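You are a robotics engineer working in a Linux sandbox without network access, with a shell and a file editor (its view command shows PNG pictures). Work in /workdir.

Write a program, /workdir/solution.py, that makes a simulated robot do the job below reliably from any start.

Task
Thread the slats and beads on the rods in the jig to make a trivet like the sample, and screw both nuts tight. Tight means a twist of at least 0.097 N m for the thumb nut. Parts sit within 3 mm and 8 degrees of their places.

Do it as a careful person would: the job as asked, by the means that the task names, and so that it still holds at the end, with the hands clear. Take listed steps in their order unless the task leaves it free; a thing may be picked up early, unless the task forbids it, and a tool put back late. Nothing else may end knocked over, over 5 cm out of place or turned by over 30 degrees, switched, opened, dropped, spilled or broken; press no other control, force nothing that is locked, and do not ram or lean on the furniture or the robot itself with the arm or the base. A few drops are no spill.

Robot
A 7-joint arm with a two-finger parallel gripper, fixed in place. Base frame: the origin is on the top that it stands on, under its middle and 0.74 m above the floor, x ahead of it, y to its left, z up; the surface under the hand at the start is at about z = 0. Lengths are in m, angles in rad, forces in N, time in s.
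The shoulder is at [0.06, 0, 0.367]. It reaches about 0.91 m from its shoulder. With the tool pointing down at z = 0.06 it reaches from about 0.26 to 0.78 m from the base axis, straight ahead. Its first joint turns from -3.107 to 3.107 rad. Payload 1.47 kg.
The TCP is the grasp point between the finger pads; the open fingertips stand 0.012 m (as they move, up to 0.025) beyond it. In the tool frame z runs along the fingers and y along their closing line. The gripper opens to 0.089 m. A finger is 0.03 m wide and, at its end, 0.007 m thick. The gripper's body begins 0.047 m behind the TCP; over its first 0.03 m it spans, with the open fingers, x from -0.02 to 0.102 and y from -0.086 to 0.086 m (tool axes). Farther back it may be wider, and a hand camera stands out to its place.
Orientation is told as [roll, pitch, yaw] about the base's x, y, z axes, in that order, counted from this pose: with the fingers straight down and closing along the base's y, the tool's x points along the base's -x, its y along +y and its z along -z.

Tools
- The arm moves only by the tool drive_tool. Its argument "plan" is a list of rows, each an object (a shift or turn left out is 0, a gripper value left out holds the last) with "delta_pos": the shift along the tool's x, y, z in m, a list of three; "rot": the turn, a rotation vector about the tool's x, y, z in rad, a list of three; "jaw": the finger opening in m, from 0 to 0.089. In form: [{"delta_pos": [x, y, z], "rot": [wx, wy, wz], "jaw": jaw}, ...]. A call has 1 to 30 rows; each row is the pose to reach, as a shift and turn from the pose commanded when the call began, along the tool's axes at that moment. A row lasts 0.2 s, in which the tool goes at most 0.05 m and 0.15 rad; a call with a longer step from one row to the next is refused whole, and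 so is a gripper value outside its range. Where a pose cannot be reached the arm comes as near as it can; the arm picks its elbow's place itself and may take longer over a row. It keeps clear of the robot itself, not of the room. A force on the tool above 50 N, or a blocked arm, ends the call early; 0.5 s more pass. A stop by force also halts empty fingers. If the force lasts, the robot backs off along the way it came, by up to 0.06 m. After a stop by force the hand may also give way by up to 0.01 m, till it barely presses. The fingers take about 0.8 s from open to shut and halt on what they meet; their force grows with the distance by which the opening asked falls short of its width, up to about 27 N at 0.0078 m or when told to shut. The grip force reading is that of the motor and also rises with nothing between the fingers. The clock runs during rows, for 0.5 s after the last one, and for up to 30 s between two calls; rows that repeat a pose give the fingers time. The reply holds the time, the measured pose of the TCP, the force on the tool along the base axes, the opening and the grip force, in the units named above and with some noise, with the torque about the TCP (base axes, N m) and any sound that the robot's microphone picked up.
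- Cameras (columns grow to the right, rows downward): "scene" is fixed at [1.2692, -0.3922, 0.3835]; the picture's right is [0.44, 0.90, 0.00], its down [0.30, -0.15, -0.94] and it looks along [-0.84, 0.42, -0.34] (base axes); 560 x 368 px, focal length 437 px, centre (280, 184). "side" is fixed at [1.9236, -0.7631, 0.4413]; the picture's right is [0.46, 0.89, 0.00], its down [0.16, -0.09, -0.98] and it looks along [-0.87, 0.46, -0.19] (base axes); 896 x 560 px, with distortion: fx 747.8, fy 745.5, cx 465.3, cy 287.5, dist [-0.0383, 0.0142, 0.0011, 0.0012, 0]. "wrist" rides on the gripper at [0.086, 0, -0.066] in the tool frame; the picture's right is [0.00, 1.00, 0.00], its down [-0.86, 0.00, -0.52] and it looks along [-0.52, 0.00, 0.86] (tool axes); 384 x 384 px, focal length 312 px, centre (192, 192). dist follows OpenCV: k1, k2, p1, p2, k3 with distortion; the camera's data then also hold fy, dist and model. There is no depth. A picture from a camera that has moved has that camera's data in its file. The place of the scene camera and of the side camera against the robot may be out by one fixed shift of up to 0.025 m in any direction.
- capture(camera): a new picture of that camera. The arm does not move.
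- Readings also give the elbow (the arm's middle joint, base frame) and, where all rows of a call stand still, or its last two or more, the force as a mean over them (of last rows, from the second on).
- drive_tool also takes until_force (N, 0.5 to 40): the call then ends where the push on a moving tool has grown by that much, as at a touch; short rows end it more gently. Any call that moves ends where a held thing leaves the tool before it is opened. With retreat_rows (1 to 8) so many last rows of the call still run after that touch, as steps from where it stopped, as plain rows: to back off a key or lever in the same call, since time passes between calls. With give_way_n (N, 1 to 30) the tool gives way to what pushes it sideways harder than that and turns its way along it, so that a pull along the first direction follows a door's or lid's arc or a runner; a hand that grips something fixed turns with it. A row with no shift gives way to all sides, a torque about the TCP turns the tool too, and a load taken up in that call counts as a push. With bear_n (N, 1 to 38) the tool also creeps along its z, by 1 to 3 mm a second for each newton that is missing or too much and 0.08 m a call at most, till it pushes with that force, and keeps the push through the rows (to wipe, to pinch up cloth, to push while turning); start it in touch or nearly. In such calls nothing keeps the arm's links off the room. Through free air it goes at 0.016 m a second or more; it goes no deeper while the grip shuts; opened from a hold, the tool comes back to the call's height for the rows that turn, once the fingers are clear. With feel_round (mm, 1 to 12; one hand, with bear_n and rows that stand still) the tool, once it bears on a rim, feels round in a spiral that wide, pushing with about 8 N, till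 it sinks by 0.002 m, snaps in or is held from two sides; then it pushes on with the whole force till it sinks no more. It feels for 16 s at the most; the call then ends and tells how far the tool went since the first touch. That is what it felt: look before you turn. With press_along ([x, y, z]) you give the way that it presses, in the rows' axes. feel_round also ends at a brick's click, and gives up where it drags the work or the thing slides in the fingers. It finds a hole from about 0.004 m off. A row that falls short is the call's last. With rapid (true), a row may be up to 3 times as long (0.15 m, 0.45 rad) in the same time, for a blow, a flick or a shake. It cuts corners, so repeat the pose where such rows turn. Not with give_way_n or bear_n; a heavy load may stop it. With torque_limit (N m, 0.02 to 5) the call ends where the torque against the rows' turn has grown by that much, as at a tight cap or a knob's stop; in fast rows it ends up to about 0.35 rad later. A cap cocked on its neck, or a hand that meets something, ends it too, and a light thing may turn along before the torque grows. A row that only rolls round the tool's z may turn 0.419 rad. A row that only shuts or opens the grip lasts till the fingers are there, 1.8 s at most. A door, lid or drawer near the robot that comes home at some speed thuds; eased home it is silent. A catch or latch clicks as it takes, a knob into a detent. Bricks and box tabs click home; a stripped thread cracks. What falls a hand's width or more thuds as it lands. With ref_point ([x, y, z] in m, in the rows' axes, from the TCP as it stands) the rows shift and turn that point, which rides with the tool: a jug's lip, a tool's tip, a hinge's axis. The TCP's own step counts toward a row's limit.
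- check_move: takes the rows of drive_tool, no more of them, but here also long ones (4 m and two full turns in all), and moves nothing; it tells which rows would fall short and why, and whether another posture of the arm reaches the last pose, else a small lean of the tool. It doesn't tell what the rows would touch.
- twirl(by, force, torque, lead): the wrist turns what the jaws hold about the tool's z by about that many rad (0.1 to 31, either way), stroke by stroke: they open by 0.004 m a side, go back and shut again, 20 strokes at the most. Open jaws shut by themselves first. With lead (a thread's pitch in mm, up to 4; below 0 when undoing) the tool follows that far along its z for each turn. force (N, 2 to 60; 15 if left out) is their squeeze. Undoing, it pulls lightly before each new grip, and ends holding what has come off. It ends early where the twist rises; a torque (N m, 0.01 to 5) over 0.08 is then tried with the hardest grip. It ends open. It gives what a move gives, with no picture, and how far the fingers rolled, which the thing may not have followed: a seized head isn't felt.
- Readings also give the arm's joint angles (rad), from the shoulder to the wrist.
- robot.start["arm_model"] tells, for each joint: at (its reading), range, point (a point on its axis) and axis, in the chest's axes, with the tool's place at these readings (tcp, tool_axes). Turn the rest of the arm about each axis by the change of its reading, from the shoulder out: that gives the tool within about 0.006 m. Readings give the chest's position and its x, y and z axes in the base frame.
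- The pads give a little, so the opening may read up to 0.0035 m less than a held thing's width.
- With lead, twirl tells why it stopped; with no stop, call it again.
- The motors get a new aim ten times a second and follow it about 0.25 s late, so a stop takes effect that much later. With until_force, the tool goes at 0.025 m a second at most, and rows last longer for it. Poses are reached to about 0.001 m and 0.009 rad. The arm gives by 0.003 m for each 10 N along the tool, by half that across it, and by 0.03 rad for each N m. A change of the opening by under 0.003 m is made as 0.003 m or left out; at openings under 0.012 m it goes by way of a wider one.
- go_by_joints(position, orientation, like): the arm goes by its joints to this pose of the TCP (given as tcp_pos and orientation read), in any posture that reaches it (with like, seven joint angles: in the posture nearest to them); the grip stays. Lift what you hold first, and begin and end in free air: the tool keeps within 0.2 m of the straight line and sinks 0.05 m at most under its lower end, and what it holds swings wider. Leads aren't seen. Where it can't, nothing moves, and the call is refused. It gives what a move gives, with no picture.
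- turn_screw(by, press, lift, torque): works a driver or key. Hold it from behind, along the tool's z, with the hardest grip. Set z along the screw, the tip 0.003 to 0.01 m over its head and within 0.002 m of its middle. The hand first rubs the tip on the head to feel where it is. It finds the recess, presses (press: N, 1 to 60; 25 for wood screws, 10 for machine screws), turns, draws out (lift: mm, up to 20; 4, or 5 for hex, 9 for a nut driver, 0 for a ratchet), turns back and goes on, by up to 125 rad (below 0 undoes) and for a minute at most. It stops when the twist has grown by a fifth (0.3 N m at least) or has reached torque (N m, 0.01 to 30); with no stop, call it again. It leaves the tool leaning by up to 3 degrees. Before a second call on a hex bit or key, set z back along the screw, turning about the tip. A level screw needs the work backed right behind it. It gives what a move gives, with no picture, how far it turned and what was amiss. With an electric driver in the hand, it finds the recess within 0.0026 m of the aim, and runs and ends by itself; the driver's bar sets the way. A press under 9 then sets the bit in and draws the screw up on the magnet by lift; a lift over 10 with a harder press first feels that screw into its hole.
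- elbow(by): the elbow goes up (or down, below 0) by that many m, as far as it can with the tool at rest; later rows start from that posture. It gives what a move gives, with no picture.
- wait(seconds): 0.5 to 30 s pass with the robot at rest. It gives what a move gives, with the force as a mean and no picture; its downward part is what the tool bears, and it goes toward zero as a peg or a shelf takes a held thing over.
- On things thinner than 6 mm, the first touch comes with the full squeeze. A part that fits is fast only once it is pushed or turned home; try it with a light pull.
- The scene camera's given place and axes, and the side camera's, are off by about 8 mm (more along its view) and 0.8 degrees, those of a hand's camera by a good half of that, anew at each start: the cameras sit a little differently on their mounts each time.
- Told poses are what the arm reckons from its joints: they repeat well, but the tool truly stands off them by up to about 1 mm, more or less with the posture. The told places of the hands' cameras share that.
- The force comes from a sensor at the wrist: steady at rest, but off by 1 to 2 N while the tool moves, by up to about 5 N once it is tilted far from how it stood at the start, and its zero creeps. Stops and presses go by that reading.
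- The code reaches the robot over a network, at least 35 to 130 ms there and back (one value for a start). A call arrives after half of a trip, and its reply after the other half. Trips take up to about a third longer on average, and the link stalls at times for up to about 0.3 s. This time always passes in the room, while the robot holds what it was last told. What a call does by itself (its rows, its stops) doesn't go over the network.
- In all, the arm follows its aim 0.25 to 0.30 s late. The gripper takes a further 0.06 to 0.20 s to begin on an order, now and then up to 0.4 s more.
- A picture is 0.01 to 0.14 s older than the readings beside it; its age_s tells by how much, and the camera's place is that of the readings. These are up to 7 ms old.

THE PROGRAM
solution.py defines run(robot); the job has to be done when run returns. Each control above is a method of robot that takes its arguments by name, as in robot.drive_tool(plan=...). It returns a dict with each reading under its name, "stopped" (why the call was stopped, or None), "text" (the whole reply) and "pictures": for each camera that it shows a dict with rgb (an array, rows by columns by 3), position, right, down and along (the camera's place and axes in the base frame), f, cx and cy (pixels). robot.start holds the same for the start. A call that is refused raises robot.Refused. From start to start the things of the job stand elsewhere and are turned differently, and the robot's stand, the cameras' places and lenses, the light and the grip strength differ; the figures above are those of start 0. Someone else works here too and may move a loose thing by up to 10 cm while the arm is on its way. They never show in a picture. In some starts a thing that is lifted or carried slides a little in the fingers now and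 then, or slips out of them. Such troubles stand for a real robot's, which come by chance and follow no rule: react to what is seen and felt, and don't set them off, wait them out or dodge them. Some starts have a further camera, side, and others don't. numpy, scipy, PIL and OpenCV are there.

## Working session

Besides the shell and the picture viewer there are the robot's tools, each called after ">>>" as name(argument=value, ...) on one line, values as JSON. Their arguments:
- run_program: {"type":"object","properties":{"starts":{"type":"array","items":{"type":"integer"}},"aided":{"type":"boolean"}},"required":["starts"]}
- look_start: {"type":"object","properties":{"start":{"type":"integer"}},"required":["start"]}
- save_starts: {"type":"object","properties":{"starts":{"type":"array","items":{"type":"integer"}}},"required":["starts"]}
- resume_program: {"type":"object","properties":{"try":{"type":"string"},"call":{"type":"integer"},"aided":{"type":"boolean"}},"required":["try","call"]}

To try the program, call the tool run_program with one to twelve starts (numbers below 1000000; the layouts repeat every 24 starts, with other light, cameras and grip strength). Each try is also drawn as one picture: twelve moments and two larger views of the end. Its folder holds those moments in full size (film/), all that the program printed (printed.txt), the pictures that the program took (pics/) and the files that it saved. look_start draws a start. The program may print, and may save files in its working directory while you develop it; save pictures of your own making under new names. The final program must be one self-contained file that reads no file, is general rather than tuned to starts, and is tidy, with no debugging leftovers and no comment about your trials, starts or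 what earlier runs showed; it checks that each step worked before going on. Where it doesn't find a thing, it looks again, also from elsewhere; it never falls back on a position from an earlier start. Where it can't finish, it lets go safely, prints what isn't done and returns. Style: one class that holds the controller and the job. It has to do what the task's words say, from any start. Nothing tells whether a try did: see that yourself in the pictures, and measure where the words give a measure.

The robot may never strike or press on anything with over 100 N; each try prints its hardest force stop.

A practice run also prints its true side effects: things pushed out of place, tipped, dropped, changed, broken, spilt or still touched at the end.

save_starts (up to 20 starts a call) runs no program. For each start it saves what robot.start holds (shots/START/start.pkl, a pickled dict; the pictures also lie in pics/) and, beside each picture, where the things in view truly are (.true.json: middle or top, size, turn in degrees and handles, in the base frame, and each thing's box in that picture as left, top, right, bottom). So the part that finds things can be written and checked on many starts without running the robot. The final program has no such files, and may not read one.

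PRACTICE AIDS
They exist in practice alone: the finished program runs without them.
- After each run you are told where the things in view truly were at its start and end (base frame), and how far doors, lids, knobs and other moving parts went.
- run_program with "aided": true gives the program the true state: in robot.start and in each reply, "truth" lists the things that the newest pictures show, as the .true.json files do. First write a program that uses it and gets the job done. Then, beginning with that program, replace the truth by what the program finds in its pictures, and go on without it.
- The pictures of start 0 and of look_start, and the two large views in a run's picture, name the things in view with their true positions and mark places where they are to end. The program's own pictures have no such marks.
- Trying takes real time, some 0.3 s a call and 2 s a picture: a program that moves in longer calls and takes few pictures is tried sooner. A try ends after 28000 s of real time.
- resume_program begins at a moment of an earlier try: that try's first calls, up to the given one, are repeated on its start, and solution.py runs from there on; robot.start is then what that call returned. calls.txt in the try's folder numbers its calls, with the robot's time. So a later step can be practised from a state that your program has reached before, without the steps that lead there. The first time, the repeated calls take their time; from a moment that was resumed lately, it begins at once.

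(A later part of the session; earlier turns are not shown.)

```bash
cd /workdir; cat src/e_plan.py src/f_handle.py
```

```text
    # ------------------------------------------------------------------ planning

    def obstacles(self, without=None):
        """Points on everything that the hand must not touch."""
        parts = [self.surface(part) for part in self.loose if part is not without]
        rods = [lattice(rod + FIRST_SLAT_TOP * UP, rod + ROD_TOP * UP, 0.004) for rod in self.rods]
        return np.vstack([self.scenery, *parts, *rods, *self.towers(0.008)])

    def corners(self, gap):
        """Corners of the boxes round the fingers and the hand, in tool axes."""
        boxes = np.vstack([self.finger_boxes(gap), HAND_BOXES])
        return boxes[:, list(product((0, 1), repeat=3)), [0, 1, 2]].reshape(-1, 3)

    def clearance(self, places, R, gap, points):
        """Least distance from the hand to the points, at one or more places of the tool."""
        boxes = np.vstack([self.finger_boxes(gap), HAND_BOXES])
        middles, halves = boxes.mean(1), np.diff(boxes, axis=1)[:, 0] / 2
        halves[4:] += 0.003
        local, least = points @ R, 0.02
        for place in np.atleast_2d(places) @ R:
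            near = local[(abs(local - (place + [0.025, 0, -0.135])) < [0.1, 0.1, 0.18]).all(1)] - place
            if len(near):
                outside = abs(near[:, None] - middles) - halves
                least = min(least, (norm(np.maximum(outside, 0)) + np.minimum(outside.max(-1), 0)).min())
            if least < -0.002:
                break
        return least

    def arm_clear(self, p, R, points):
        """Whether the arm can take a pose with its wrist and forearm clear of the points."""
        joints = self.posture(p, R)
        if joints is None:
            return False
        _, _, axes, links = self.forward(joints)
        forearm = np.vstack([np.linspace(links[5], links[3], 8)[:4] + side * axes[5] for side in (-0.04, 0.04)])
        distances = norm(points[points[:, 2] > 0.04][:, None] - forearm)
        return min(distances.min(), forearm[:, 2].min()) > 0.058

    def wrist_room(self, p, R):
        """Room between the towers and the wrist at a pose, wherever the arm puts its elbow."""
        ring = p + (WRIST[1] * CIRCLE - WRIST[0] * UP) @ R.T
        tops = np.vstack(self.towers(0.04) + [rod + ROD_TOP * UP for rod in self.rods])
        return norm(ring[:, None] - tops).min()

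    def passes(self, p, R, points):
        """Whether the arm, the hand and its load all have room to spare at a pose."""
        load = self.surface(self.placed(self.held, p, R))
        near = points[((points > load.min(0) - 0.015) & (points < load.max(0) + 0.015)).all(1)]
        return ((norm(near[:, None] - load) > 0.015).all() and self.clearance(p, R, self.gap, points) > 0.01
                and self.arm_clear(p, R, points) and self.wrist_room(p, R) > 0.06)

    def best_pose(self, options, points):
        """The option of least cost that can be reached, tight clearance counted as a cost."""
        best = None
        for option in sorted(options, key=lambda option: option.cost):
            p, R = option.p, option.R
            if best and option.cost >= best.cost:
                break
            if not self.within_reach(p, R) or any(
                    norm(p - place) < 0.06 and norm(R[:, 2] - axes[:, 2]) < 0.1 for place, axes in self.barred):
                continue
            for exit_way in [UP] + [-R[:, 2]] * int(-0.99 < R[2, 2] < -0.7):
                bend, top = self.way_out(p, R, exit_way)
                way = np.vstack([np.linspace(p, bend, 6), np.linspace(bend, top, 8)[1:],
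                                 p + getattr(option, "pull", 0)])
                if not self.within_reach(way, R):
                    continue
                room = self.clearance(way, R, option.gap, points)
                if option.gap > 0.032:
                    room = min(room, self.clearance(p, R, 0.03, points))
                cost = option.cost + 20 * max(0, 1 - room / 0.005) ** 2
                if (room > -0.001 and (not best or cost < best.cost)
                        and all(self.arm_clear(place, R, points) for place in (p, way[3], bend, top))):
                    best = Record(**{**vars(option), "cost": cost, "room": room, "exit_way": exit_way})
        return best

    def round_grips(self, part):
        """Ways to grip a bead or a nut by its sides, in the fingers' middle or near an edge."""
        azimuth, bottom = bearing(part.c - SHOULDER), self.surface(part)[:, 2].min()
        tips = bottom + (0.0065 if bottom > 0.006 else 0.0035) - 0.001 * (not part.upright)
        headings = azimuth + np.arange(-10, 11) * np.pi / 12
        if not part.upright:
            lengthwise = bearing(part.R[:, 2]) + np.array([0, -0.2, 0.2, np.pi, np.pi - 0.2, np.pi + 0.2])
            headings = np.r_[lengthwise, headings[::2]]
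        for heading, pitch, spare in product(headings, np.arange(-4, 5) * 0.175, (0.014, 0.007)):
            R, gap = hand(heading, pitch), WIDTH[part.kind] + spare
            lowest = (self.corners(gap) @ R.T)[:, 2].min()
            for x, extra in product((0, -0.0095, 0.0095), (0, 0.004 if part.upright else 0.002)):
                p = part.c - R @ [x, 0, TIP]
                p[2] = tips + extra - 0.001 * (pitch != 0) - lowest
                shallow = max(0, (p + R @ [x, 0, TIP])[2] - tips)
                cost = (1.5 * (spare < 0.01) + 1000 * shallow + 3 * (pitch != 0) + 6 * abs(pitch)
                        + 0.5 * abs(wrap(heading - azimuth)))
                if part.upright:
                    cost += 2 * (x != 0)
                else:
                    aligned = R[:2, 0] @ part.R[:2, 2] / norm(R[:2, 0])
                    cost += min(100 * (1 - abs(aligned)), 15) + 8 * (x >= 0) + 8 * (part.kind == "nut" and aligned < 0)
                if shallow < 0.0045:
                    yield Record(p=p, R=R, gap=gap, cost=cost, square=pitch == 0, part=part)

    def slat_grips(self, part):
        """Ways to grip a slat across; one on its side is taken near its top edge."""
        azimuth, frame = bearing(part.c - SHOULDER), self.face_up(part.R)
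        section = lattice(SLAT * [0, -0.5, -0.5], SLAT * [0, 0.5, 0.5], 1.0) @ part.R.T
        top_edges = section[np.argsort(section @ frame[:, 2])[2:]]
        bites = {0.0115: 0, 0.0085: 1, 0.0055: 4, 0.0035: 9} if part.upright else {0.0055: 0, 0.008: 3, 0.0035: 9}
        for flip, pitch, roll in product((0, np.pi), np.arange(-5, 6) * 0.12, np.arange(-6, 7) * 0.08):
            R = frame @ hand(flip, pitch, roll)
            turning = abs(wrap(bearing(R[:, 0]) - azimuth))
            if turning > 2.8 or self.stretch(part.c - 0.07 * turn(azimuth * UP)[:, 0], R) > REACH[1]:
                continue
            for spare in (0.014, 0.008, 0.005):
                gap = np.ptp(section @ R[:, 1]) + spare
                lowest = (self.corners(gap) @ R.T)[:, 2].min()
                for along, bite in product((0, -0.018, 0.018, -0.04, 0.04, -0.06, 0.06), bites):
                    square = pitch == 0 and roll == 0 and abs(along) < 0.02
                    x = -0.01 * np.clip(pitch / 0.35, -1, 1)
                    p = part.c + along * frame[:, 0] - R @ [x, 0, TIP - bite - (top_edges @ R[:, 2]).max()]
                    if p[2] + lowest > 0.0012:
                        cost = (bites[bite] + 300 * (0.014 - spare) + 60 * abs(along) + 3 * (not square)
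                                + 5 * abs(pitch) + 15 * abs(roll) + 0.5 * turning)
                        yield Record(p=p, R=R, gap=gap, cost=cost, square=square, part=part)

    def askew_grips(self, part):
        """Ways to grip a far slat askew by its nearer end, so that the jaws swing it round."""
        azimuth, body = bearing(part.c - SHOULDER), lattice(-SLAT / 2, SLAT / 2, 0.004) @ part.R.T + part.c
        for length, swivel, along in product((part.R[:, 0], -part.R[:, 0]), np.linspace(0.2, 0.8, 5), (0.055, 0.04)):
            off = wrap(bearing(length) - azimuth)
            if not 0.7 < abs(off) < 1.8:
                continue
            pivot, spin = part.c - along * length, turn(-np.sign(off) * swivel * UP)
            swung = Record(**{**vars(part), "c": pivot + spin @ (along * length), "R": spin @ part.R})
            for pitch, roll, depth in product((0.45, 0.6, 0.72), (0, 0.1, 0.2), (0.005, 0.002, -0.001, -0.0035)):
                R = hand(bearing(spin @ length), pitch, -np.sign(off) * roll)
                p = pivot - depth * UP - R @ [-0.015, 0, TIP]
                x, y, z = ((body - p) @ R).T
                between = y[(abs(x) < 0.018) & (z < TIP + 0.002)]
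                p, gap = p + R[:, 1] * (between.min() + between.max()) / 2, np.ptp(between) + 0.01
                if p[2] + (self.corners(gap) @ R.T)[:, 2].min() > 0.0012:
                    cost = 12 + 12 * swivel + 10 * roll + 3 * pitch + 60 * along + 1000 * (0.005 - depth)
                    yield Record(p=p, R=R, gap=gap, cost=cost, square=False, part=swung)

    def drags(self, part, points):
        """Ways to draw a part into the open with the shut fingertips pressed on its top."""
        azimuth, body = bearing(part.c - SHOULDER), self.surface(part)
        walls = KDTree(points[(points[:, 2] > body[:, 2].min() + 0.004) & (points[:, 2] < 0.06), :2])
        spots = [part.c]
        if part.kind not in PROFILE:
            spots = lattice([-0.06, -0.004, 0], [0.06, 0.004, 0], 0.06) @ self.face_up(part.R).T + part.c
            spots = [*spots, part.c]
        leans = [(0, 0), *product((-0.7, -0.35, 0.35, 0.7), [0]), *product([0], (-0.7, -0.35, 0.35, 0.7))]
        for pull in 0.04 * CIRCLE[::2]:
            rooms = [walls.query((body + share * pull)[:, :2])[0].min() for share in np.linspace(0, 1, 9)]
            on_table = norm((self.free_table - part.c - 1.7 * pull)[:, :2]).min() < 0.015
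            if not on_table or min(rooms) < min(rooms[0], 0.003) - 0.001:
                continue
            for spot, swing, (pitch, roll) in product(spots, np.arange(12) * np.pi / 6, leans):
                R = hand(bearing(part.R[:, 0]) + swing, pitch, roll)
                edge = [-0.015 * np.sign(pitch), 0.007 * np.sign(roll), TIP]
                turning = abs(wrap(bearing(R[:, 0]) - azimuth))
                cost = (400 * max(0, 0.025 - rooms[-1]) + 50 * abs(norm(part.c + pull - SHOULDER) - 0.5)
                        + 3 * abs(pitch + roll) + 0.5 * turning + 20 * norm(spot - part.c))
                if turning < 2.7:
                    yield Record(p=spot + HEIGHT[part.kind] / 2 * UP - R @ edge, R=R, gap=0, cost=cost, pull=pull)

    def grip_for(self, part):
        """The best grip on a part, or a drag where there is none or where grips keep failing."""
        points, grip = self.obstacles(part), None
        if self.failures_at(part) % 3 < 2:
            grips = self.round_grips(part) if part.kind in PROFILE else [
                *self.slat_grips(part), *self.askew_grips(part)]
            grip = self.best_pose(grips, points)
        return grip or self.best_pose(self.drags(part, points), points)

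    def failures_at(self, part):
        return sum(norm(part.c - place) < 0.02 for place in self.failures)

    def clear_spots(self, lean):
        """Ways to set the held part on bare table; lean is the tool's axes at heading zero."""
        apron = lattice([-0.13, -0.065, 0], [0.13, 0.065, 0], 0.003)
        taken = np.vstack([self.surface(part) for part in self.loose]
                          + [apron @ tower.R.T + tower.c for tower in (self.jig, self.sample)])
        cells = np.round(self.free_table[:, :2] / 0.004).astype(int) + 300
        free = np.zeros((600, 600), bool)
        free[tuple(cells.T)] = True
        free[tuple((np.round(taken[:, :2] / 0.004).astype(int) + 300).T)] = False
        room = ndimage.distance_transform_edt(free) * 0.004
        for spot, swing in product(lattice([0, -0.7, 0], [0.7, 0.7, 0], 0.02), np.arange(-4, 5) * np.pi / 6):
            if not 0.3 < norm(spot - SHOULDER) < 0.62:
                continue
            R = turn((bearing(spot - SHOULDER) + swing) * UP) @ lean
            body = self.surface(self.held) @ R.T
            p = spot - [*(R @ self.held.c)[:2], body[:, 2].min()]
            margin = room[tuple((np.round((p + body)[:, :2] / 0.004).astype(int) + 300).T)].min()
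            if margin > 0.012 and self.stretch(p + 0.15 * UP, R) > 0.23 and self.stretch(p + CRUISE * UP, R) < 0.62:
                aside = abs((p + body - self.jig.c) @ self.jig.R[:, 1]).max()
                cost = (3 * norm(spot[:2] - self.p[:2]) + 0.5 * abs(swing) + 150 * max(0, 0.04 - margin)
                        + 40 * max(0, aside - 0.22) + 200 * max(0, 0.09 - self.wrist_room(p, R)))
                yield Record(p=p, R=R, gap=0.034, cost=cost)

    # ------------------------------------------------------------------ handling

    def holding(self):
        """Whether the part is still between the fingers."""
        if self.held and self.gap < WIDTH[self.held.kind] - 0.005:
            print(f"A {self.held.kind} part has slipped out of the fingers.")
            self.held = None
        return self.held is not None

    @staticmethod
    def placed(part, p, R):
        """A part given in tool axes, in the base frame."""
        return Record(**{**vars(part), "c": p + R @ part.c, "R": R @ part.R})

    @staticmethod
    def taken(part, p, R):
        """A part given in the base frame, in tool axes."""
        return Record(**{**vars(part), "c": (part.c - p) @ R, "R": R.T @ part.R})

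    def close_views(self, grip):
        """Views from both sides of the hovering hand's place, and last from that place."""
        (p, R), points, views = self.aim, self.obstacles(), []
        for side in (-1, 1):
            for shift in (0.04, 0.02):
                beside = p + side * shift * R[:, 1] + 0.025 * grip.exit_way
                if self.within_reach(beside, R) and self.clearance(beside, R, grip.gap, points) > 0.008:
                    self.go(beside)
                    views.append(self.look())
                    break
        self.go(p)
        return views + [self.look()]

    def measure(self, part, views):
        """Bring a part's record up to date from close views. False if it is not there."""
        freedom = [0.01, 0.01, 0.01, *[0 if part.kind in PROFILE else 0.1] * 3]
        starts = (part, self.attitude(part, part.views + views), self.fit(part, views, freedom, (12, 9, 6, 4)))
        seen = max((self.attitude(self.fit(start, views, freedom), views) for start in starts),
                   key=lambda seen: seen.match)
        found = seen.match > 0.55 and norm(seen.c - part.c) < 0.02
        if found:
            vars(part).update(vars(seen))
        return found

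    def inspect(self, part):
        """Hover over a part and measure it. Returns the grip for it, or None if it is gone."""
        for attempt in range(3):
            grip = self.grip_for(part)
            if not grip:
                return None
            hover = grip.p + 0.045 * grip.exit_way
            if attempt and norm(self.p - hover) < 0.012 and norm(turn_vector(self.R.T @ grip.R)) < 0.2:
                self.exit_way = grip.exit_way
                return grip if self.go(hover, grip.R, jaw=grip.gap) else None
            if not self.travel(hover, grip.R, grip.exit_way, grip.gap):
                return None
            if attempt < 2 and not self.measure(part, self.close_views(grip)):
                return None
        return grip

    def drag(self, grip):
        """Press the fingertips on the part below them and draw it aside."""
        if not self.go(self.aim[0] - 0.026 * grip.exit_way, until_force=2, step=0.002):
            self.go(self.aim[0] + grip.pull, bear_n=4, press_along=(-UP @ self.R).tolist(), step=0.003)
            self.aim, self.exit_way = (self.p, self.R), UP

    def pick(self, part):
        """Take a part from where it lies. False if that did not work."""
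        grip = self.inspect(part)
        if not grip:
            return False
        self.settle(grip.p + 0.02 * grip.exit_way, grip.R, 0.0007, until_force=6)
        if grip.gap == 0:
            self.drag(grip)
            return False
        down = self.go(self.aim[0] - 0.02 * grip.exit_way, until_force=6, step=0.004)
        if not down and norm(self.p - grip.p) > 0.003:
            return False
        self.set_jaw(0)
        if not -0.003 < self.gap - WIDTH[part.kind] < 0.007:
            self.set_jaw(grip.gap)
            return False
        self.loose = [other for other in self.loose if other is not part]
        self.held = self.taken(grip.part, self.p, self.R)
        self.held.c[1] = 0
        self.held.square = grip.square and self.gap < WIDTH[part.kind] + 0.0013
        if part.kind not in PROFILE:
            length = self.held.R[:, 0] * [1, 0, not self.held.square]
            flat = turn([0, -np.arctan(length[2] / length[0]), 0])
            self.held.R = max(flat @ QUARTER_TURNS, key=lambda R: (R * self.held.R).sum())
        return True

    def lean_for_setting_down(self):
        """Tool axes, at heading zero, for setting the held part down, and if it then tips upright."""
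        part = self.held
        if part.kind in PROFILE:
            aligned = abs(part.R[0, 2]) if part.kind == "bead" else part.R[0, 2]
            if not part.upright and part.c[0] < -0.005 and aligned > 0.95:
                return hand(0, np.pi / 3), True
            return turn(-bearing(self.R[:, 0]) * UP) @ self.R, False
        if not part.upright and part.square:
            return hand(0, 0, 0.9), True
        return hand(0, np.arctan(part.R[2, 0] / part.R[0, 0])), False

    def put_down(self):
        """Set the held part on a bare spot, standing it up if it was taken for that."""
        lean, tips_over = self.lean_for_setting_down()
        for _ in range(4):
            spot = self.best_pose(self.clear_spots(lean), self.obstacles())
            arrived = spot and self.carry(spot.p + 0.03 * spot.exit_way, spot.R, spot.exit_way)
            if not self.holding():
                return
            if arrived:
                break
        else:
            raise RuntimeError("no bare spot to set a part on could be reached")
        self.go(spot.p - 0.006 * UP, until_force=3, step=0.002)
        part = self.placed(self.held, self.p, self.R)
        self.let_go(0.0045)
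        self.go(self.aim[0] - 0.02 * self.R[:, 2] + 0.002 * UP, step=0.002)
        if not tips_over:
            part.views = []
            self.loose.append(self.rested(part, part.R, (0,)))

    def let_go(self, spare=0.012):
        self.set_jaw(self.gap + spare)
        self.held = None

    def fetch(self, kind):
        """Get a part of this kind into the fingers, upright and gripped squarely."""
        for _ in range(12):
            parts = [part for part in self.loose if part.kind == kind]
            if parts:
                part = min(parts, key=lambda part: self.from_stack(part.c) + self.failures_at(part))
                if not self.pick(part):
                    print(f"A {kind} part could not be taken from where it was seen.")
                    self.failures.append(part.c)
                elif self.held.upright and self.held.square:
                    return
                else:
                    self.put_down()
                    if not self.short_of(kind):
                        continue
            self.search()
        raise RuntimeError(f"no {kind} part could be picked up")

    def from_stack(self, place):
        """Distance of a place from the line of the stack."""
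        x, y, _ = abs((place - self.jig.c) @ self.jig.R)
        return np.hypot(max(0, x - SLAT[0] / 2), y)

    def make_room(self):
        """Move the nuts away from where the stack will stand in the hand's way."""
        for _ in range(4):
            close = [part for part in self.loose if part.kind == "nut" and self.from_stack(part.c) < 0.07]
            if not close:
                return
            picked = self.pick(close[0])
            if picked:
                self.put_down()
            if not picked or self.short_of("nut"):
                self.search()
```

```bash
cd /workdir; cat src/g_build.py src/z_run.py
```

```text
    # ------------------------------------------------------------------ building

    def check_held(self):
        """Measure the part in the fingers from a picture; False if it does not show there."""
        view = self.look()
        part = self.placed(self.held, view.p, view.R)
        if part.kind in PROFILE:
            part.R = view.R * [1, -1, -1]
            best = self.fit(part, [view], [0.01, 0.001, 0, 0, 0, 0], (10, 6, 3, 2, 2))
        else:
            best = self.fit(part, [view], [0.01, 0.0005, 0.001, 0, 0, 0.005], holes=True)
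            for x, pitch in product((0, -0.004, 0.004, -0.008, 0.008), (0, -0.06, 0.06, -0.12, 0.12)):
                if best.match > 0.62:
                    break
                slid = Record(**{**vars(part), "c": part.c + x * part.R[:, 0], "R": part.R @ turn([0, pitch, 0])})
                slid = self.fit(slid, [view], [0.01, 0.0005, 0.003, 0, 0.1, 0.005], holes=True)
                best = slid if slid.support > 1.1 * best.support else best
        shows = best.match > (0.6 if part.kind in PROFILE else 0.5)
        if shows:
            self.held = self.taken(best, view.p, view.R)
            self.held.c[1] = 0
        return shows

    def over_rods(self, place):
        """The tool's pose that holds the part just on the rods' tips."""
        R = hand(bearing(self.jig.R[:, 0]))
        if self.held.kind not in PROFILE:
            length = self.held.R[:, 0] * np.sign(self.held.R[0, 0])
            R = R @ turn([0, np.arcsin(length[2]), 0])
        return place + (ROD_TOP + HEIGHT[self.held.kind] / 2) * UP - R @ self.held.c, R

    def feel_for_hole(self):
        """Rub the held part round on the rod's tip. True if it sinks on to the rod."""
        height = self.p[2]
        self.read(self.robot.drive_tool(plan=[{}] * 2, bear_n=4, feel_round=2))
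        self.aim = (self.p, self.R)
        return self.holding() and self.p[2] < height - 0.0025

    def start_on_rods(self, place, depth):
        """Bring the held part over its place and lower it by depth past the rods' tips."""
        p, R = self.over_rods(place)
        aside = np.copysign(0.1, (self.p - place) @ self.jig.R[:, 1]) * self.jig.R[:, 1]
        if not self.carry(p + 0.02 * UP + aside, R):
            return False
        for x, y in ((0, 0), (0, 0), (2, 0), (-2, 0), (0, 2), (0, -2), (3.5, 0), (-3.5, 0)):
            if not (self.holding() and self.check_held()):
                return False
            p, R = self.over_rods(place + self.jig.R @ [x, y, 0] / 1000)
            if not (self.go(p + 0.015 * UP, R) and self.holding()):
                return False
            self.settle(p + 0.006 * UP, R, until_force=4)
            if self.go(self.aim[0] - (0.006 + depth) * UP, until_force=4, step=0.002):
                return self.holding()
            felt = self.p[2] - ROD_TOP - HEIGHT[self.held.kind] / 2
            if self.held.kind == "nut" and self.holding() and self.feel_for_hole():
                return True
            if self.holding() and self.held.kind in PROFILE and abs(felt - self.held.c[2]) < 0.012:
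                self.held.c[2] = felt
            self.go(self.aim[0] + 0.03 * UP)
        return False

    def thread(self, place, seat):
        """Thread the held part, carry it down as far as the hand can follow, and let it go."""
        if not self.start_on_rods(place, 0.005):
            return
        p, R = self.aim
        points = np.vstack([lattice(rod + seat * UP, rod + ROD_TOP * UP, 0.004) for rod in self.rods])
        lowest = seat + 0.0015 + HEIGHT[self.held.kind] / 2 - (R @ self.held.c)[2]
        while p[2] > lowest and self.clearance(p - 0.001 * UP, R, self.gap, points) > 0.002:
            p = p - 0.001 * UP
        self.go(p, until_force=6, step=0.005)
        self.let_go()

    def seen_seated(self, kind, place, seat):
        """Look from the side whether a threaded part lies on its seat."""
        part = Record(kind=kind, c=place + (seat + HEIGHT[kind] / 2) * UP, R=self.jig.R)
        for side in (-1.5, -0.9):
            for view in self.view_of(part.c, bearing(self.jig.R[:, 0]) + side, (-0.3, 0), 0.29):
                if kind in PROFILE:
                    seen = self.fit(part, [view], [0.001, 0.001, 0.001, 0, 0, 0], (3, 2, 2))
                else:
                    seen = self.fit(part, [view], [0.001, 0.0003, 0.003, 0.02, 0.03, 0.003])
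                if seen.match > 0.66 and abs(self.surface(seen)[:, 2].max() - seat - HEIGHT[kind]) < 0.003:
                    return True
        return False

    def felt_seated(self, kind, place, seat):
        """Feel from the side for a threaded part on its seat: press a slat home, pinch a bead."""
        R = hand(bearing(self.jig.R[:, 0]) - np.pi / 2, -0.72)
        on_seat = place + seat * UP - R @ [0.015, 0, TIP]
        if not self.travel(on_seat + (ROD_TOP + 0.015 - seat) * UP, R, jaw=0.024):
            raise RuntimeError("the stack could not be reached")
        self.go(on_seat + 0.003 * UP, until_force=8, step=0.005)
        above_top = self.p[2] - on_seat[2] - HEIGHT[kind]
        if above_top > 0.004:
            raise RuntimeError("a part is jammed on the rods")
        if kind != "bead":
            return above_top > -0.004
        self.set_jaw(0)
        width = self.gap
        self.set_jaw(0.024)
        return width > WIDTH["bead"] - 0.004

    def count_in(self, kind, rods):
        """Note that a part now sits on the rods with these numbers."""
        self.wanted[kind] -= 1
        for k in rods:
            self.stack[k] += HEIGHT[kind]
        if kind not in PROFILE:
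            self.deck = max(self.stack)

    def add(self, kind, rods):
        """Add one part to the stack, on the rods with these numbers."""
        place, seat = np.mean([self.rods[k] for k in rods], 0), max(self.stack[k] for k in rods)
        for _ in range(6):
            self.fetch(kind)
            self.thread(place, seat)
            if self.holding():
                self.put_down()
            elif self.from_stack(self.p) < 0.02 and (self.seen_seated(kind, place, seat)
                                                     or self.felt_seated(kind, place, seat)):
                self.count_in(kind, rods)
                return
            print(f"A {kind} part did not get to its place on the stack.")
            self.search()
        raise RuntimeError(f"a {kind} part could not be threaded")

    def nut_height(self, rod, guess):
        """Open the fingers round a nut on its rod and measure its height; None if it is gone."""
        self.set_jaw(0.024)
        self.go(rod + (guess + NUT_GRIP) * UP, hand(bearing(rod - SHOULDER)))
        view = self.look()
        fits = [self.fit(Record(kind="nut", c=rod + (guess + shift) * UP, R=np.eye(3)), [view],
                         [0.0002, 0.0002, 0.01, 0, 0, 0], (6, 3, 2, 2)) for shift in (0, -0.003)]
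        nut = max(fits, key=lambda fit: fit.match)
        return nut.c[2] if nut.match > 0.45 else None

    def grip_nut(self, rod, height, wound):
        """Grip a nut on its rod, with the wrist wound back by an angle. False if none is there."""
        self.settle(rod + (height + NUT_GRIP) * UP, hand(bearing(rod - SHOULDER) + wound), 0.0007)
        self.set_jaw(0)
        gripped = abs(self.gap - WIDTH["nut"]) < 0.003
        if not gripped:
            self.set_jaw(0.024)
        return gripped

    def tighten(self, rod, height):
        """Turn a seated nut on in small steps till it is well past tight. Returns the twist."""
        self.set_jaw(0.024)
        self.go(self.aim[0], hand(bearing(rod - SHOULDER)))
        idle = np.mean([self.robot.wait(seconds=0.5)["ft_torque"][2] for _ in range(4)])
        if not self.grip_nut(rod, height, 1.5):
            return 0
        last = twist = 0
        for step in range(120):
            now = self.read(self.robot.drive_tool(plan=[{"rot": [0, 0, 0.025]}] * 2))["ft_torque"][2] - idle
            twist, last = max(twist, min(now, last)), now
            if twist > 1.6 * TIGHT or (step > 40 and twist < 0.04):
                break
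        self.aim = (self.p, self.R)
        self.set_jaw(0.024)
        return twist

    def screw(self, rod):
        """Set the held nut on a rod and turn it tight. False if it did not get on the rod."""
        if not self.start_on_rods(rod, 0.0035) and (self.holding() or self.from_stack(self.p) > 0.005):
            return False
        self.held = None
        height, seat = ROD_TOP + HEIGHT["nut"] / 2 - 0.004, self.deck + HEIGHT["nut"] / 2
        for _ in range(18):
            height = self.nut_height(rod, height)
            if height is None or not self.grip_nut(rod, height, STROKE / 2):
                return False
            p, R = self.aim
            sink = THREAD_PITCH * STROKE / (2 * np.pi) + 0.001 * (height > seat + 0.004)
            free = self.drive([(p - share * sink * UP, R @ turn(share * STROKE * UP)) for share in (0.5, 1)],
                              torque_limit=0.06)
            twist = self.tighten(rod, height) if not free and height < seat + 0.002 else 0
            if twist > 1.15 * TIGHT:
                print(f"A nut is tight, with a twist of {twist:.3f} N m.")
                return True
        raise RuntimeError("a nut would not turn tight")

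    def fasten(self, k):
        """Fetch a nut and screw it tight on the rod with this number."""
        for _ in range(5):
            self.fetch("nut")
            if self.screw(self.rods[k]):
                self.count_in("nut", [k])
                return
            if self.holding():
                self.put_down()
            print("A nut did not get on its rod.")
            self.search()
        raise RuntimeError("a nut could not be set on its rod")

    def build(self):
        self.survey()
        self.make_room()
        for colour in ORDER:
            self.add("bead", [0])
            self.add("bead", [1])
            self.add(colour, [0, 1])
        self.fasten(0)
        self.fasten(1)

    def withdraw(self):
        """Set down what the hand holds and take the hand clear of the work."""
        if self.holding():
            try:
                self.put_down()
            except RuntimeError:
                self.go(self.aim[0] * [1, 1, 0], until_force=3, step=0.005)
                self.let_go()
        elif self.gap < 0.02:
            self.set_jaw(0.024)
        self.rise()

    def work(self):
        """Do the whole job, or say what is left of it."""
        try:
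            self.build()
            print("The trivet is built and both nuts are tight.")
        except Exception as problem:
            left = ", ".join(f"{count} x {kind}" for kind, count in self.wanted.items() if count)
            print(f"Not finished: {problem}. Still to be fitted: {left}.")
        self.withdraw()


def run(robot):
    TrivetMaker(robot).work()
```

```bash
cd /workdir; cat dev/rec.py dev/e7.py; sed -n 520,530p runs/033_start184/calls.txt | cut -c1-200; cat dev/t_wr2.py; ls runs/033_start184/pics | tail -5; ls runs/033_start184/pics | wc -l
```

```text
import pickle as _pickle, time as _time
class _Rec:
    """dev only: records every call"""
    def __init__(s, robot):
        s._r = robot; s.start = robot.start; s.Refused = robot.Refused
        s.log = [('start', {}, s._pack(robot.start))]
    def _pack(s, o):
        o = dict(o); o['pictures'] = {k: {**v, 'rgb': cv2.imencode('.png', v['rgb'])[1]} for k, v in o.get('pictures', {}).items() if k != 'side'}
        return o
    def __getattr__(s, name):
        def f(**kw):
            try: o = getattr(s._r, name)(**kw)
            except s.Refused as e: note('    REFUSED', name, str(e)[:200]); s.log.append(('refused', kw, {'pictures': {}})); raise
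            for l in o['text'].split('\n'):
                if l.split(':')[0] not in _STD and 'as much as was asked' not in l and 'torque grew' not in l: note('    #%d TEXT' % len(s.log), l[:160])
            s.log.append((name, kw, s._pack(o))); return o
        return f
    def save(s): _pickle.dump(s.log, open('rec.pkl', 'wb'))
_STD = {'taken','stops so far','clock','tcp_pos','orientation','ft_force','mean force','ft_torque','finger_gap','grip_force','joint angles','elbow','chest position','chest axes',"joints allow a turn about the tool's z of",'truth'}
_notes = []
def note(*a):
    with np.printoptions(precision=2, suppress=True, linewidth=200): _notes.append(' '.join(str(x) for x in a))
def _fmt(x):
    if isinstance(x, Record):
        if hasattr(x, 'kind'):
            t = np.degrees(np.arccos(min(1, abs(x.R[2, 2]))))
            return '%s%s y%.0f t%.0f m%.2f h%.2f v%d' % (x.kind, (x.c * 1000).round(1), np.degrees(bearing(x.R[:, 0] if x.kind not in PROFILE else x.R[:, 2])), t, getattr(x, 'match', -1), getattr(x, 'holes', -1), len(getattr(x, 'views', [])))
        if hasattr(x, 'cost'):
            return 'pose%s tilt %.0f gap %.0f cost %.1f room %.1f sq %s' % ((x.p * 1000).round(0), np.degrees(np.arccos(-x.R[2, 2] * 0.999999)), x.gap * 1000, x.cost, x.room * 1000, getattr(x, 'square', None))
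    if isinstance(x, np.ndarray) and x.size < 4: return str((x * 1000).round(1))
    if isinstance(x, (list, np.ndarray)) and len(x) > 2: return '[%d]' % len(x)
    if isinstance(x, float): return '%.4f' % x
    return str(x)[:40]
def _trace(m, r):
    depth = [0]
    def wrapm(name, extra=None):
        f = getattr(m, name, None)
        if f is None: return
        def g(*a, **k):
            depth[0] += 1; t = _time.process_time()
            try: o = f(*a, **k)
            finally: depth[0] -= 1
            with np.printoptions(suppress=True):
                note(' ' * depth[0] + '#%d %s(%s) -> %s' % (len(r.log) - 1, name, ', '.join(_fmt(x) for x in a), _fmt(o)), extra() if extra else '', '[%.0fs]' % (_time.process_time() - t) if _time.process_time() - t > 8 else '')
            return o
        setattr(m, name, g)
    for n in ('drag', 'list_strays', 'put_down', 'seen_seated', 'screw', 'add', 'start_on_rods', 'grip_for', 'felt_seated', 'nut_height'): wrapm(n)
    def true_near():
        T = next((l[2]['truth'] for l in r.log[::-1] if l[2].get('truth')), [])
        T = [t for t in T if norm(np.array(t['centre']) - m.p) < 0.13]
        if not T: return ''
        t = min(T, key=lambda t: norm((np.array(t['centre']) - m.p)[:2]))
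        return 'TRUE %s %s y%.0f t%.0f' % (t['name'], (np.array(t['centre']) * 1000).round(), t['yaw'], t['tilt'])
    wrapm('measure', true_near)
    wrapm('feel_for_hole', lambda: '%s %s' % (_fmt(m.p), m.reply['text'].split('\n')[-1][:150]))
    def twists():
        o = []
        for n, k, rep in r.log[-2::-1]:
            if n != 'drive_tool' or k['plan'][0].get('rot') != [0, 0, 0.025]: break
            o.insert(0, '%.2f' % rep['ft_torque'][2])
        return ' '.join(o) + ' grip %s F %s' % (r.log[-2][2]['grip_force'], r.log[-2][2]['ft_force'])
    wrapm('tighten', twists)
    wrapm('pick', lambda: 'gap %.1f held %s' % (m.gap * 1000, _fmt(m.held)))
    wrapm('check_held', lambda: _fmt(m.held))
    wrapm('measure_jig', lambda: 'mount %s rods %s %s' % ((m.mount * 1000).round(1), _fmt(m.rods[0]), _fmt(m.rods[1])))
    wrapm('take_stock', lambda: ''.join('\n      ' + _fmt(p) for p in m.loose))
    sw = m.swing
    def swing(p, R):
        n = len(r.log); o = sw(p, R)
        if not o or abs(m.joints[2]) > 0.6: note('    #%d swing' % (len(r.log) - 1), o, r.log[-1][0], p * 1000, m.joints, str(m.reply['stopped'])[:90])
        return o
    m.swing = swing
    ca = m.carry
    def carry(*a):
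        o = ca(*a)
        if not o or abs(m.joints[2]) > 0.4: note('    #%d carry' % (len(r.log) - 1), o, a[0] * 1000, m.joints)
        return o
    m.carry = carry
    d = m.drive
    def drive(*a, **k):
        o = d(*a, **k)
        if not o: note('    #%d drive stopped at' % (len(r.log) - 1), m.p * 1000, 'aim', a[0][-1][0] * 1000, 'F', m.force, str(m.reply['stopped'])[:90])
        return o
    m.drive = drive
def _run(robot, body):
    r = _Rec(robot); m = TrivetMaker(r); m.rec = r; _trace(m, r)
    try: body(m)
    except Exception:
        import traceback; note(traceback.format_exc()); print('EXC', traceback.format_exc().splitlines()[-1])
    finally:
        r.save(); open('notes.txt', 'w').write('\n'.join(_notes) + '\n')
def run(robot): _run(robot, lambda m: m.work())
520 782.8 s drive_tool
521 783.0 s capture
522 793.4 s drive_tool
523 795.5 s go_by_joints
524 796.9 s drive_tool
525 798.7 s drive_tool
526 800.6 s drive_tool
527 802.9 s go_by_joints
528 804.8 s drive_tool
529 804.9 s capture
530 806.4 s go_by_joints
from dbg import *
import glob,re,sys,io,contextlib
from multiprocessing import Pool
def one(r):
    try:
        with contextlib.redirect_stdout(io.StringIO()): m,view=state(r)
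    except Exception as e: return '%s ERR %r'%(r,e)
    S=np.vstack(m.towers(0.012)[:2]); S=S[S[:,2]>0.1]
    J=lattice([-.076,0,.1],[.076,0,.17],0.02)@m.jig.R.T+m.jig.c
    out=[]
    for i,l in enumerate(m.log):
        if 'joint angles' not in l[2]: continue
        m.read(l[2]); _,_,ax,links=m.forward(m.joints)
        fore=np.vstack([np.linspace(links[5], links[3], 8)[:4] + side * ax[5] for side in (-0.04, 0.04)])
        for nm,P in (('S',S),('J',J)):
            d=norm(P[:,None]-fore).min()
            if d<0.055: out.append((d,nm,i,m.joints[2],m.joints[5],m.gap,np.degrees(np.arccos(-m.R[2,2]*.999999))))
    out.sort(); keep=[]
    for o in out:
        if all(abs(o[2]-k[2])>12 for k in keep): keep.append(o)
    return r+' '+' | '.join('%s d%.0f #%d j3 %.2f j6 %.2f gap %.0f tilt %.0f'%(o[1],o[0]*1000,o[2],o[3],o[4],o[5]*1000,o[6]) for o in keep[:3]) if keep else ''
rs=[p.split('/')[-2] for t in sys.argv[1:] for p in sorted(glob.glob('/workdir/runs/%s_*/rec.pkl'%t))]
with Pool(4) as P:
    res=P.map(one,rs,1)
print(len(rs),'runs'); print('\n'.join(x for x in res if x))
767_wrist.png
774_wrist.json
774_wrist.png
783_wrist.json
783_wrist.png
352
```

```bash
cd /workdir; cat src/c_vision.py
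```

```text
    # ------------------------------------------------------------------ pictures

    def look(self):
        """Take a wrist picture and return it as a view."""
        return self.view(self.robot.capture(camera="wrist")["pictures"]["wrist"])

    def view(self, picture):
        """A picture's tool pose and colour maps, the colours taken relative to the table's."""
        axes = np.column_stack([picture["right"], picture["down"], picture["along"]])
        R = Rotation.from_matrix(axes @ CAMERA_AXES.T).as_matrix()
        p = picture["position"] - R @ (CAMERA_PLACE + self.offsets[3:]) - self.offsets[:3]
        colour = np.log(cv2.GaussianBlur(picture["rgb"].astype(np.float32), (0, 0), 0.7) + 4)
        if self.table_colour is None:
            lit = colour[colour.mean(-1) > np.log(50)]
            blue = lit[:, 2] - lit[:, 0]
            self.table_colour = np.median(lit[abs(blue - np.percentile(blue, 75)) < 0.06], 0)
        colour -= self.table_colour
        warm = colour[..., 0] - colour[..., 2]
        view = Record(p=p, R=R, reading=self.p, f=picture["f"], gap=self.gap,
                      centre=np.array([picture["cx"], picture["cy"]]) - 0.5,
                      root=np.exp(colour / 2), light=np.exp(colour.mean(-1)), warm=warm,
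                      hue=(colour[..., 1] - colour[..., 2]) / np.maximum(warm, 0.2))
        view.clear = self.unhidden(view)
        return view

    def camera(self, view, mount=None):
        mount = self.mount if mount is None else mount
        return view.p + view.R @ (CAMERA_PLACE + mount[:3]), view.R @ CAMERA_AXES @ turn(mount[3:])

    def project(self, view, points, mount=None):
        place, axes = self.camera(view, mount)
        seen = (points - place) @ axes
        return view.f * seen[..., :2] / np.maximum(seen[..., 2:], 1e-3) + view.centre

    def ray(self, view, pixel):
        return self.camera(view)[1] @ np.r_[(pixel - view.centre) / view.f, 1]

    def on_level(self, view, pixel, z):
        place, ray = self.camera(view)[0], self.ray(view, pixel)
        return place + ray * (z - place[2]) / ray[2]

    @staticmethod
    def finger_boxes(gap):
        """Boxes round the fingers in tool axes, the two fingertips first."""
        tip = np.sqrt(0.055 ** 2 - (gap / 2 - 0.009) ** 2) - 0.030
        boxes = []
        for thickness, back, front in ((0.007, 0.040, 0), (0.012, 0.040, 0.012),
                                       (0.022, 0.055, 0.034), (0.040, 0.095, 0.050)):
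            for side in (-1, 1):
                inner, outer = side * gap / 2, side * (gap / 2 + thickness)
                boxes.append([[-0.015, min(inner, outer), tip - back],
                              [0.015, max(inner, outer), tip - front]])
        return np.array(boxes)

    def unhidden(self, view):
        """Mask of the pixels that the fingers do not cover."""
        mask = np.ones(view.light.shape, np.uint8)
        for low, high in self.finger_boxes(view.gap):
            pixels = self.project(view, lattice(low, high, 1.0) @ view.R.T + view.p)
            cv2.fillConvexPoly(mask, cv2.convexHull(pixels.round().astype(np.int32)), 0)
        mask[[0, -1]] = mask[:, [0, -1]] = 0
        return cv2.erode(mask, np.ones((5, 5), np.uint8)) > 0

    def mask(self, view, kind):
        hue = view.hue - self.wood_hue
        if kind == "dark":
            return (view.warm > 0.36) & (hue < -0.085) & (view.light > 0.2)
        if kind == "pale":
            return (view.warm > 0.55) & (hue > 0.032)
        if kind == "nut":
            return (view.warm > 0.5) & (hue > 0.07)
        if kind == "wood":
            return (view.warm > 0.5) & (hue > -0.085) & (hue < 0.032)
        if kind == "table":
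            return (view.warm < 0.16) & (view.light > 0.3)
        size = int(view.f * 0.03 / self.camera(view)[0][2]) | 1
        around = cv2.morphologyEx(view.light, cv2.MORPH_CLOSE, np.ones((size, size), np.uint8))
        return (view.light < 0.66 * around) & (view.hue * view.warm < 0.55)

    # ------------------------------------------------------------------ finding parts

    @staticmethod
    def shape(kind):
        """Corners of a part's outer shape in its own axes; z is along its holes."""
        if kind not in PROFILE:
            return lattice(-SLAT / 2, SLAT / 2, 1.0)
        return np.vstack([radius * CIRCLE + height * UP for radius, height in PROFILE[kind]])

    def surface(self, part):
        points = self.shape(part.kind) if part.kind in PROFILE else lattice(-SLAT / 2, SLAT / 2, 0.006)
        return points @ part.R.T + part.c

    def detect(self, view, kind):
        """Rough places of the parts of one kind in one view."""
        return self.detect_round(view, kind) if kind in PROFILE else self.detect_slats(view, kind)

    def detect_round(self, view, kind):
        mask = ndimage.binary_fill_holes(self.mask(view, kind)).astype(np.uint8)
        _, _, blobs, middles = cv2.connectedComponentsWithStats(mask)
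        found = []
        for (_, _, width, height, area), middle in zip(blobs[1:], middles[1:]):
            if area < 15 or not view.clear[int(middle[1]), int(middle[0])]:
                continue
            c = self.on_level(view, middle, HEIGHT[kind] / 2)
            outline = cv2.convexHull(self.project(view, c + self.shape(kind)).astype(np.float32))
            low, high = outline.min((0, 1)), outline.max((0, 1))
            if (0.5 < area / cv2.contourArea(outline) < 1.9
                    and (np.array([width, height]) < 1.5 * (high - low) + 1).all()
                    and low.min() > 2 and (high < np.array(mask.shape[::-1]) - 3).all()):
                found.append(Record(kind=kind, c=c, R=np.eye(3)))
        return found

    def detect_slats(self, view, kind, level=0.012):
        """Match a bar of a slat's size, at all angles, against the view laid flat."""
        middle = self.on_level(view, view.centre, level)
        steps = np.arange(-132, 133) * 0.0025
        plane = middle + np.stack([*np.meshgrid(steps, steps), np.zeros((265, 265))], -1)
        flat = probe(self.mask(view, kind), self.project(view, plane))
        x, y = np.meshgrid(steps[94:171], steps[94:171])
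        angles, scores = np.arange(36) * np.pi / 36, []
        for angle in angles:
            along = abs(x * np.cos(angle) + y * np.sin(angle))
            across = abs(y * np.cos(angle) - x * np.sin(angle))
            core = (along < 0.074) & (across < 0.005)
            sides = (along < 0.074) & (across > 0.019) & (across < 0.025)
            ends = (along > 0.085) & (along < 0.095) & (across < 0.005)
            bar = core / core.sum() - 0.7 * sides / sides.sum() - 0.5 * ends / ends.sum()
            scores.append(cv2.filter2D(flat, -1, bar.astype(np.float32), borderType=cv2.BORDER_CONSTANT))
        scores = np.array(scores)
        best, found = cv2.GaussianBlur(scores.max(0), (0, 0), 1), []
        while best.max() > 0.62:
            row, column = np.unravel_index(best.argmax(), best.shape)
            c, R = plane[row, column], turn(angles[scores[:, row, column].argmax()] * UP)
            found.append(Record(kind=kind, c=c - 0.004 * UP, R=R))
            best[(abs((plane - c) @ R)[..., :2] < [0.1, 0.014]).all(-1)] = 0
        return found

    def outline(self, view, part, size=SLAT, holes=False):
        """Points on a part's visible edges, in its own axes, and their normals in the picture.

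        The third result is 1 for points on the silhouette, where the normals point outward.
        """
        if part.kind in PROFILE:
            corners = self.shape(part.kind)
            pixels = self.project(view, corners @ part.R.T + part.c).astype(np.float32)
            ring = corners[cv2.convexHull(pixels, returnPoints=False)[:, 0]]
            edges = [(a, b, 0, 1) for a, b in zip(ring, np.roll(ring, -1, 0))]
        else:
            eye, edges = (self.camera(view)[0] - part.c) @ part.R, []
            for axis, *sides in product(range(3), (-1, 1), (-1, 1)):
                corner, along = np.roll([0, *sides], axis) * size / 2, np.eye(3)[axis] * size / 2
                faces_seen = (np.sign(corner) * eye > size / 2).sum()
                if faces_seen:
                    edges.append((corner - along, corner + along, 2.5, faces_seen == 1))
            for x in (-ROD_OFFSET, ROD_OFFSET) * holes:
                ring = HOLE_RADIUS * CIRCLE + [x, 0, np.sign(eye[2]) * (size[2] / 2 - 0.0008)]
                edges += [(a, b, 0, 0) for a, b in zip(ring, np.roll(ring, -1, 0))]
        starts, ends, margins, outer = map(np.array, zip(*edges))
        first, last = self.project(view, np.array([starts, ends]) @ part.R.T + part.c)
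        lengths = np.maximum(norm(last - first), 1e-6)
        normals = (last - first)[:, ::-1] * [1, -1] / lengths[:, None]
        normals[(normals * (first - self.project(view, part.c))).sum(1) < 0] *= -1
        counts = np.clip(lengths / 2, 1, 50).astype(int) * (lengths > 2 * margins)
        edge = np.repeat(np.arange(len(edges)), counts)
        share = (np.arange(len(edge)) - (np.cumsum(counts) - counts)[edge] + 0.5) / counts[edge]
        share += (1 - 2 * share) * (margins / lengths)[edge]
        return starts[edge] + share[:, None] * (ends - starts)[edge], normals[edge], outer[edge]

    @staticmethod
    def nearest_edges(view, pixels, normals, reach, dark_inside):
        """Offset in px and weight of the best edge along each normal, and which were in sight."""
        offsets = np.arange(-reach - 0.5, reach + 0.6, 0.25)
        lines = pixels[:, None] + normals[:, None] * offsets[:, None]
        sideways = normals[:, None, ::-1] * [0.7, -0.7]
        colours = sum(probe(view.root, lines + k * sideways, cv2.INTER_CUBIC) for k in (-1, 0, 1)) / 3
        change, offsets = colours[:, 4:] - colours[:, :-4], offsets[2:-2]
        strength = change.sum(-1) / 3 ** 0.5 if dark_inside else norm(change)
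        best = (strength * np.exp(-0.5 * (offsets / reach) ** 2)).argmax(1)
        in_sight = probe(view.clear, lines).min(1) > 0.99
        weight = np.clip(strength[np.arange(len(best)), best] / 0.03, 0, 1)
        return offsets[best], weight * in_sight * (best > 0) * (best < len(offsets) - 1), in_sight

    def fit(self, part, views, freedom, reaches=(5, 4, 3, 2, 2), **model):
        """Move a part's model till its edges lie on those in the views.

        freedom tells how far it may shift along and turn about its own axes; its silhouette
        may also swell by a little, as blur makes it. The result's support is the number of
        edge points that were found, its match their share.
        """
        part = Record(**vars(part))
        for reach in reaches:
            terms = []
            for view in views:
                own, normals, outer = self.outline(view, part, **model)
                if len(own):
                    points = own @ part.R.T + part.c
                    pixels = self.project(view, points)
                    moved = self.project(view, points + 1e-4 * part.R.T[:, None])
                    slope = ((moved - pixels) * normals).sum(-1).T / 1e-4
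                    slope = np.c_[np.c_[slope, np.cross(own, slope)] * freedom, 0.15 * outer]
                    terms.append((slope, *self.nearest_edges(view, pixels, normals, reach, part.kind == "bead")))
            if not terms:
                return Record(**{**vars(part), "support": 0, "match": 0})
            slopes, offsets, weights, in_sight = (np.concatenate(term) for term in zip(*terms))
            step = np.zeros(7)
            for _ in range(4):
                trust = weights / (1 + ((offsets - slopes @ step) / (0.3 * reach)) ** 2)
                step = np.linalg.solve((slopes.T * trust) @ slopes + np.eye(7), (slopes.T * trust) @ offsets)
            part.c = part.c + part.R @ (step[:3] * freedom[:3])
            part.R = part.R @ turn(step[3:6] * freedom[3:])
        part.support = (weights * np.exp(-0.5 * ((offsets - slopes @ step) / 0.6) ** 2)).sum()
        part.match = part.support / max(in_sight.sum(), 8)
        return part

    @staticmethod
    def gather(views, kind, sightings):
        """Group the sightings of one kind by place; each group lists (view, part)."""
        groups = []
        for view, parts in zip(views, sightings):
            for part in parts:
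                for group in groups:
                    first = group[0][1]
                    if (norm(np.mean([seen.c for _, seen in group], 0) - part.c) < 0.022
                            and group[-1][0] is not view
                            and (kind in PROFILE or abs(first.R[:, 0] @ part.R[:, 0]) > 0.97)):
                        group.append((view, part))
                        break
                else:
                    groups.append([(view, part)])
        return sorted(groups, key=len, reverse=True)

    def covers(self, view, corners, points):
        """Whether the convex body with these corners hides each point, or lies behind it."""
        hull = cv2.convexHull(self.project(view, corners).astype(np.float32))
        return [cv2.pointPolygonTest(hull, tuple(pixel.tolist()), False) >= 0
                for pixel in self.project(view, points)]

    def hole_contrast(self, part, views):
        """How clearly the views show holes where the part should have them."""
        places, rim = ([0], 0.0052) if part.kind in PROFILE else ([-ROD_OFFSET, ROD_OFFSET], 0.0062)
        contrasts, weights = [0], [1e-6]
        for view, x, side in product(views, places, (-1,) if part.kind == "nut" else (-1, 1)):
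            middle = np.array([x, 0, side * HEIGHT[part.kind] / 2])
            eye = (self.camera(view)[0] - part.c) @ part.R - middle
            pixels = self.project(view, (middle + np.array([0.0013 * CIRCLE, rim * CIRCLE])) @ part.R.T + part.c)
            if side * eye[2] > 0.35 * norm(eye) and probe(view.clear, pixels).min() > 0.99:
                inside, around = np.log(probe(view.root, pixels))
                contrasts.append(2 * np.median(norm(inside - np.median(around, 0))) / 3 ** 0.5)
                weights.append(side * eye[2] / norm(eye) ** 3)
        return np.average(contrasts, weights=weights)

    def attitude(self, part, views):
        """Fit a part as it may stand or lie, and return the best fit."""
        fit = self.round_attitude if part.kind in PROFILE else self.slat_attitude
        part = fit(part, sorted(views, key=lambda view: norm(self.camera(view)[0] - part.c))[:6])
        part.upright = abs(part.R[2, 2]) > 0.7
        return part

    def rested(self, part, R, supports):
        """The part with these axes, set on the support that is near its underside, if one is."""
        part = Record(**{**vars(part), "R": R})
        rises = np.array(supports) - self.surface(part)[:, 2].min()
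        rise = rises[abs(rises).argmin()]
        part.c = part.c + rise * UP * (abs(rise) < 0.005 or rises[0] > 0)
        return part

    def round_attitude(self, part, views):
        supports = (0, BOARD_TOP, JIG[2], self.deck)
        fits = [self.fit(self.rested(part, np.eye(3), supports), views, [0.01, 0.01, 0, 0, 0, 0])]
        for yaw in np.arange(12 if part.kind == "nut" else 6) * np.pi / 6:
            lying = self.rested(part, turn(yaw * UP) @ turn([0, np.pi / 2, 0]), supports)
            fits.append(self.fit(lying, views, [0, 0.01, 0.01, 0.3, 0, 0], (4, 2, 2)))
        for fit in fits:
            fit.holes = self.hole_contrast(fit, views)
        return max(fits, key=lambda fit: fit.match + 0.4 * min(fit.holes, 0.7) * (part.kind == "bead"))

    def slat_attitude(self, part, views):
        fits = [self.fit(Record(**{**vars(part), "R": self.face_up(part.R) @ turn([roll, 0, 0])}),
                         views, [0.01, 0.01, 0.01, 0.1, 0.1, 0.1]) for roll in (-0.25, 0, 0.25)]
        part = max(fits, key=lambda fit: fit.match)
        level = self.rested(part, turn(bearing(part.R[:, 0]) * UP), (0, RAIL_TOP, BOARD_TOP, JIG[2]))
        level = self.fit(level, views, [0.01, 0.01, 0, 0, 0, 0.1])
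        if (part.c[2] < 0.009 or abs(part.R[2, 0]) < 0.035) and level.match > part.match - 0.12:
            part = level
        else:
            part = self.rested(part, self.face_up(part.R), (0,))
        part.holes = self.hole_contrast(part, views)
        if part.holes < 0.35:
            part.R = part.R @ turn([np.pi / 2, 0, 0])
        return part

    @staticmethod
    def face_up(R):
        """A slat's axes turned about its length so that z is the normal of its upper face."""
        return max((R @ turn([quarter * np.pi / 2, 0, 0]) for quarter in range(4)), key=lambda R: R[2, 2])
```

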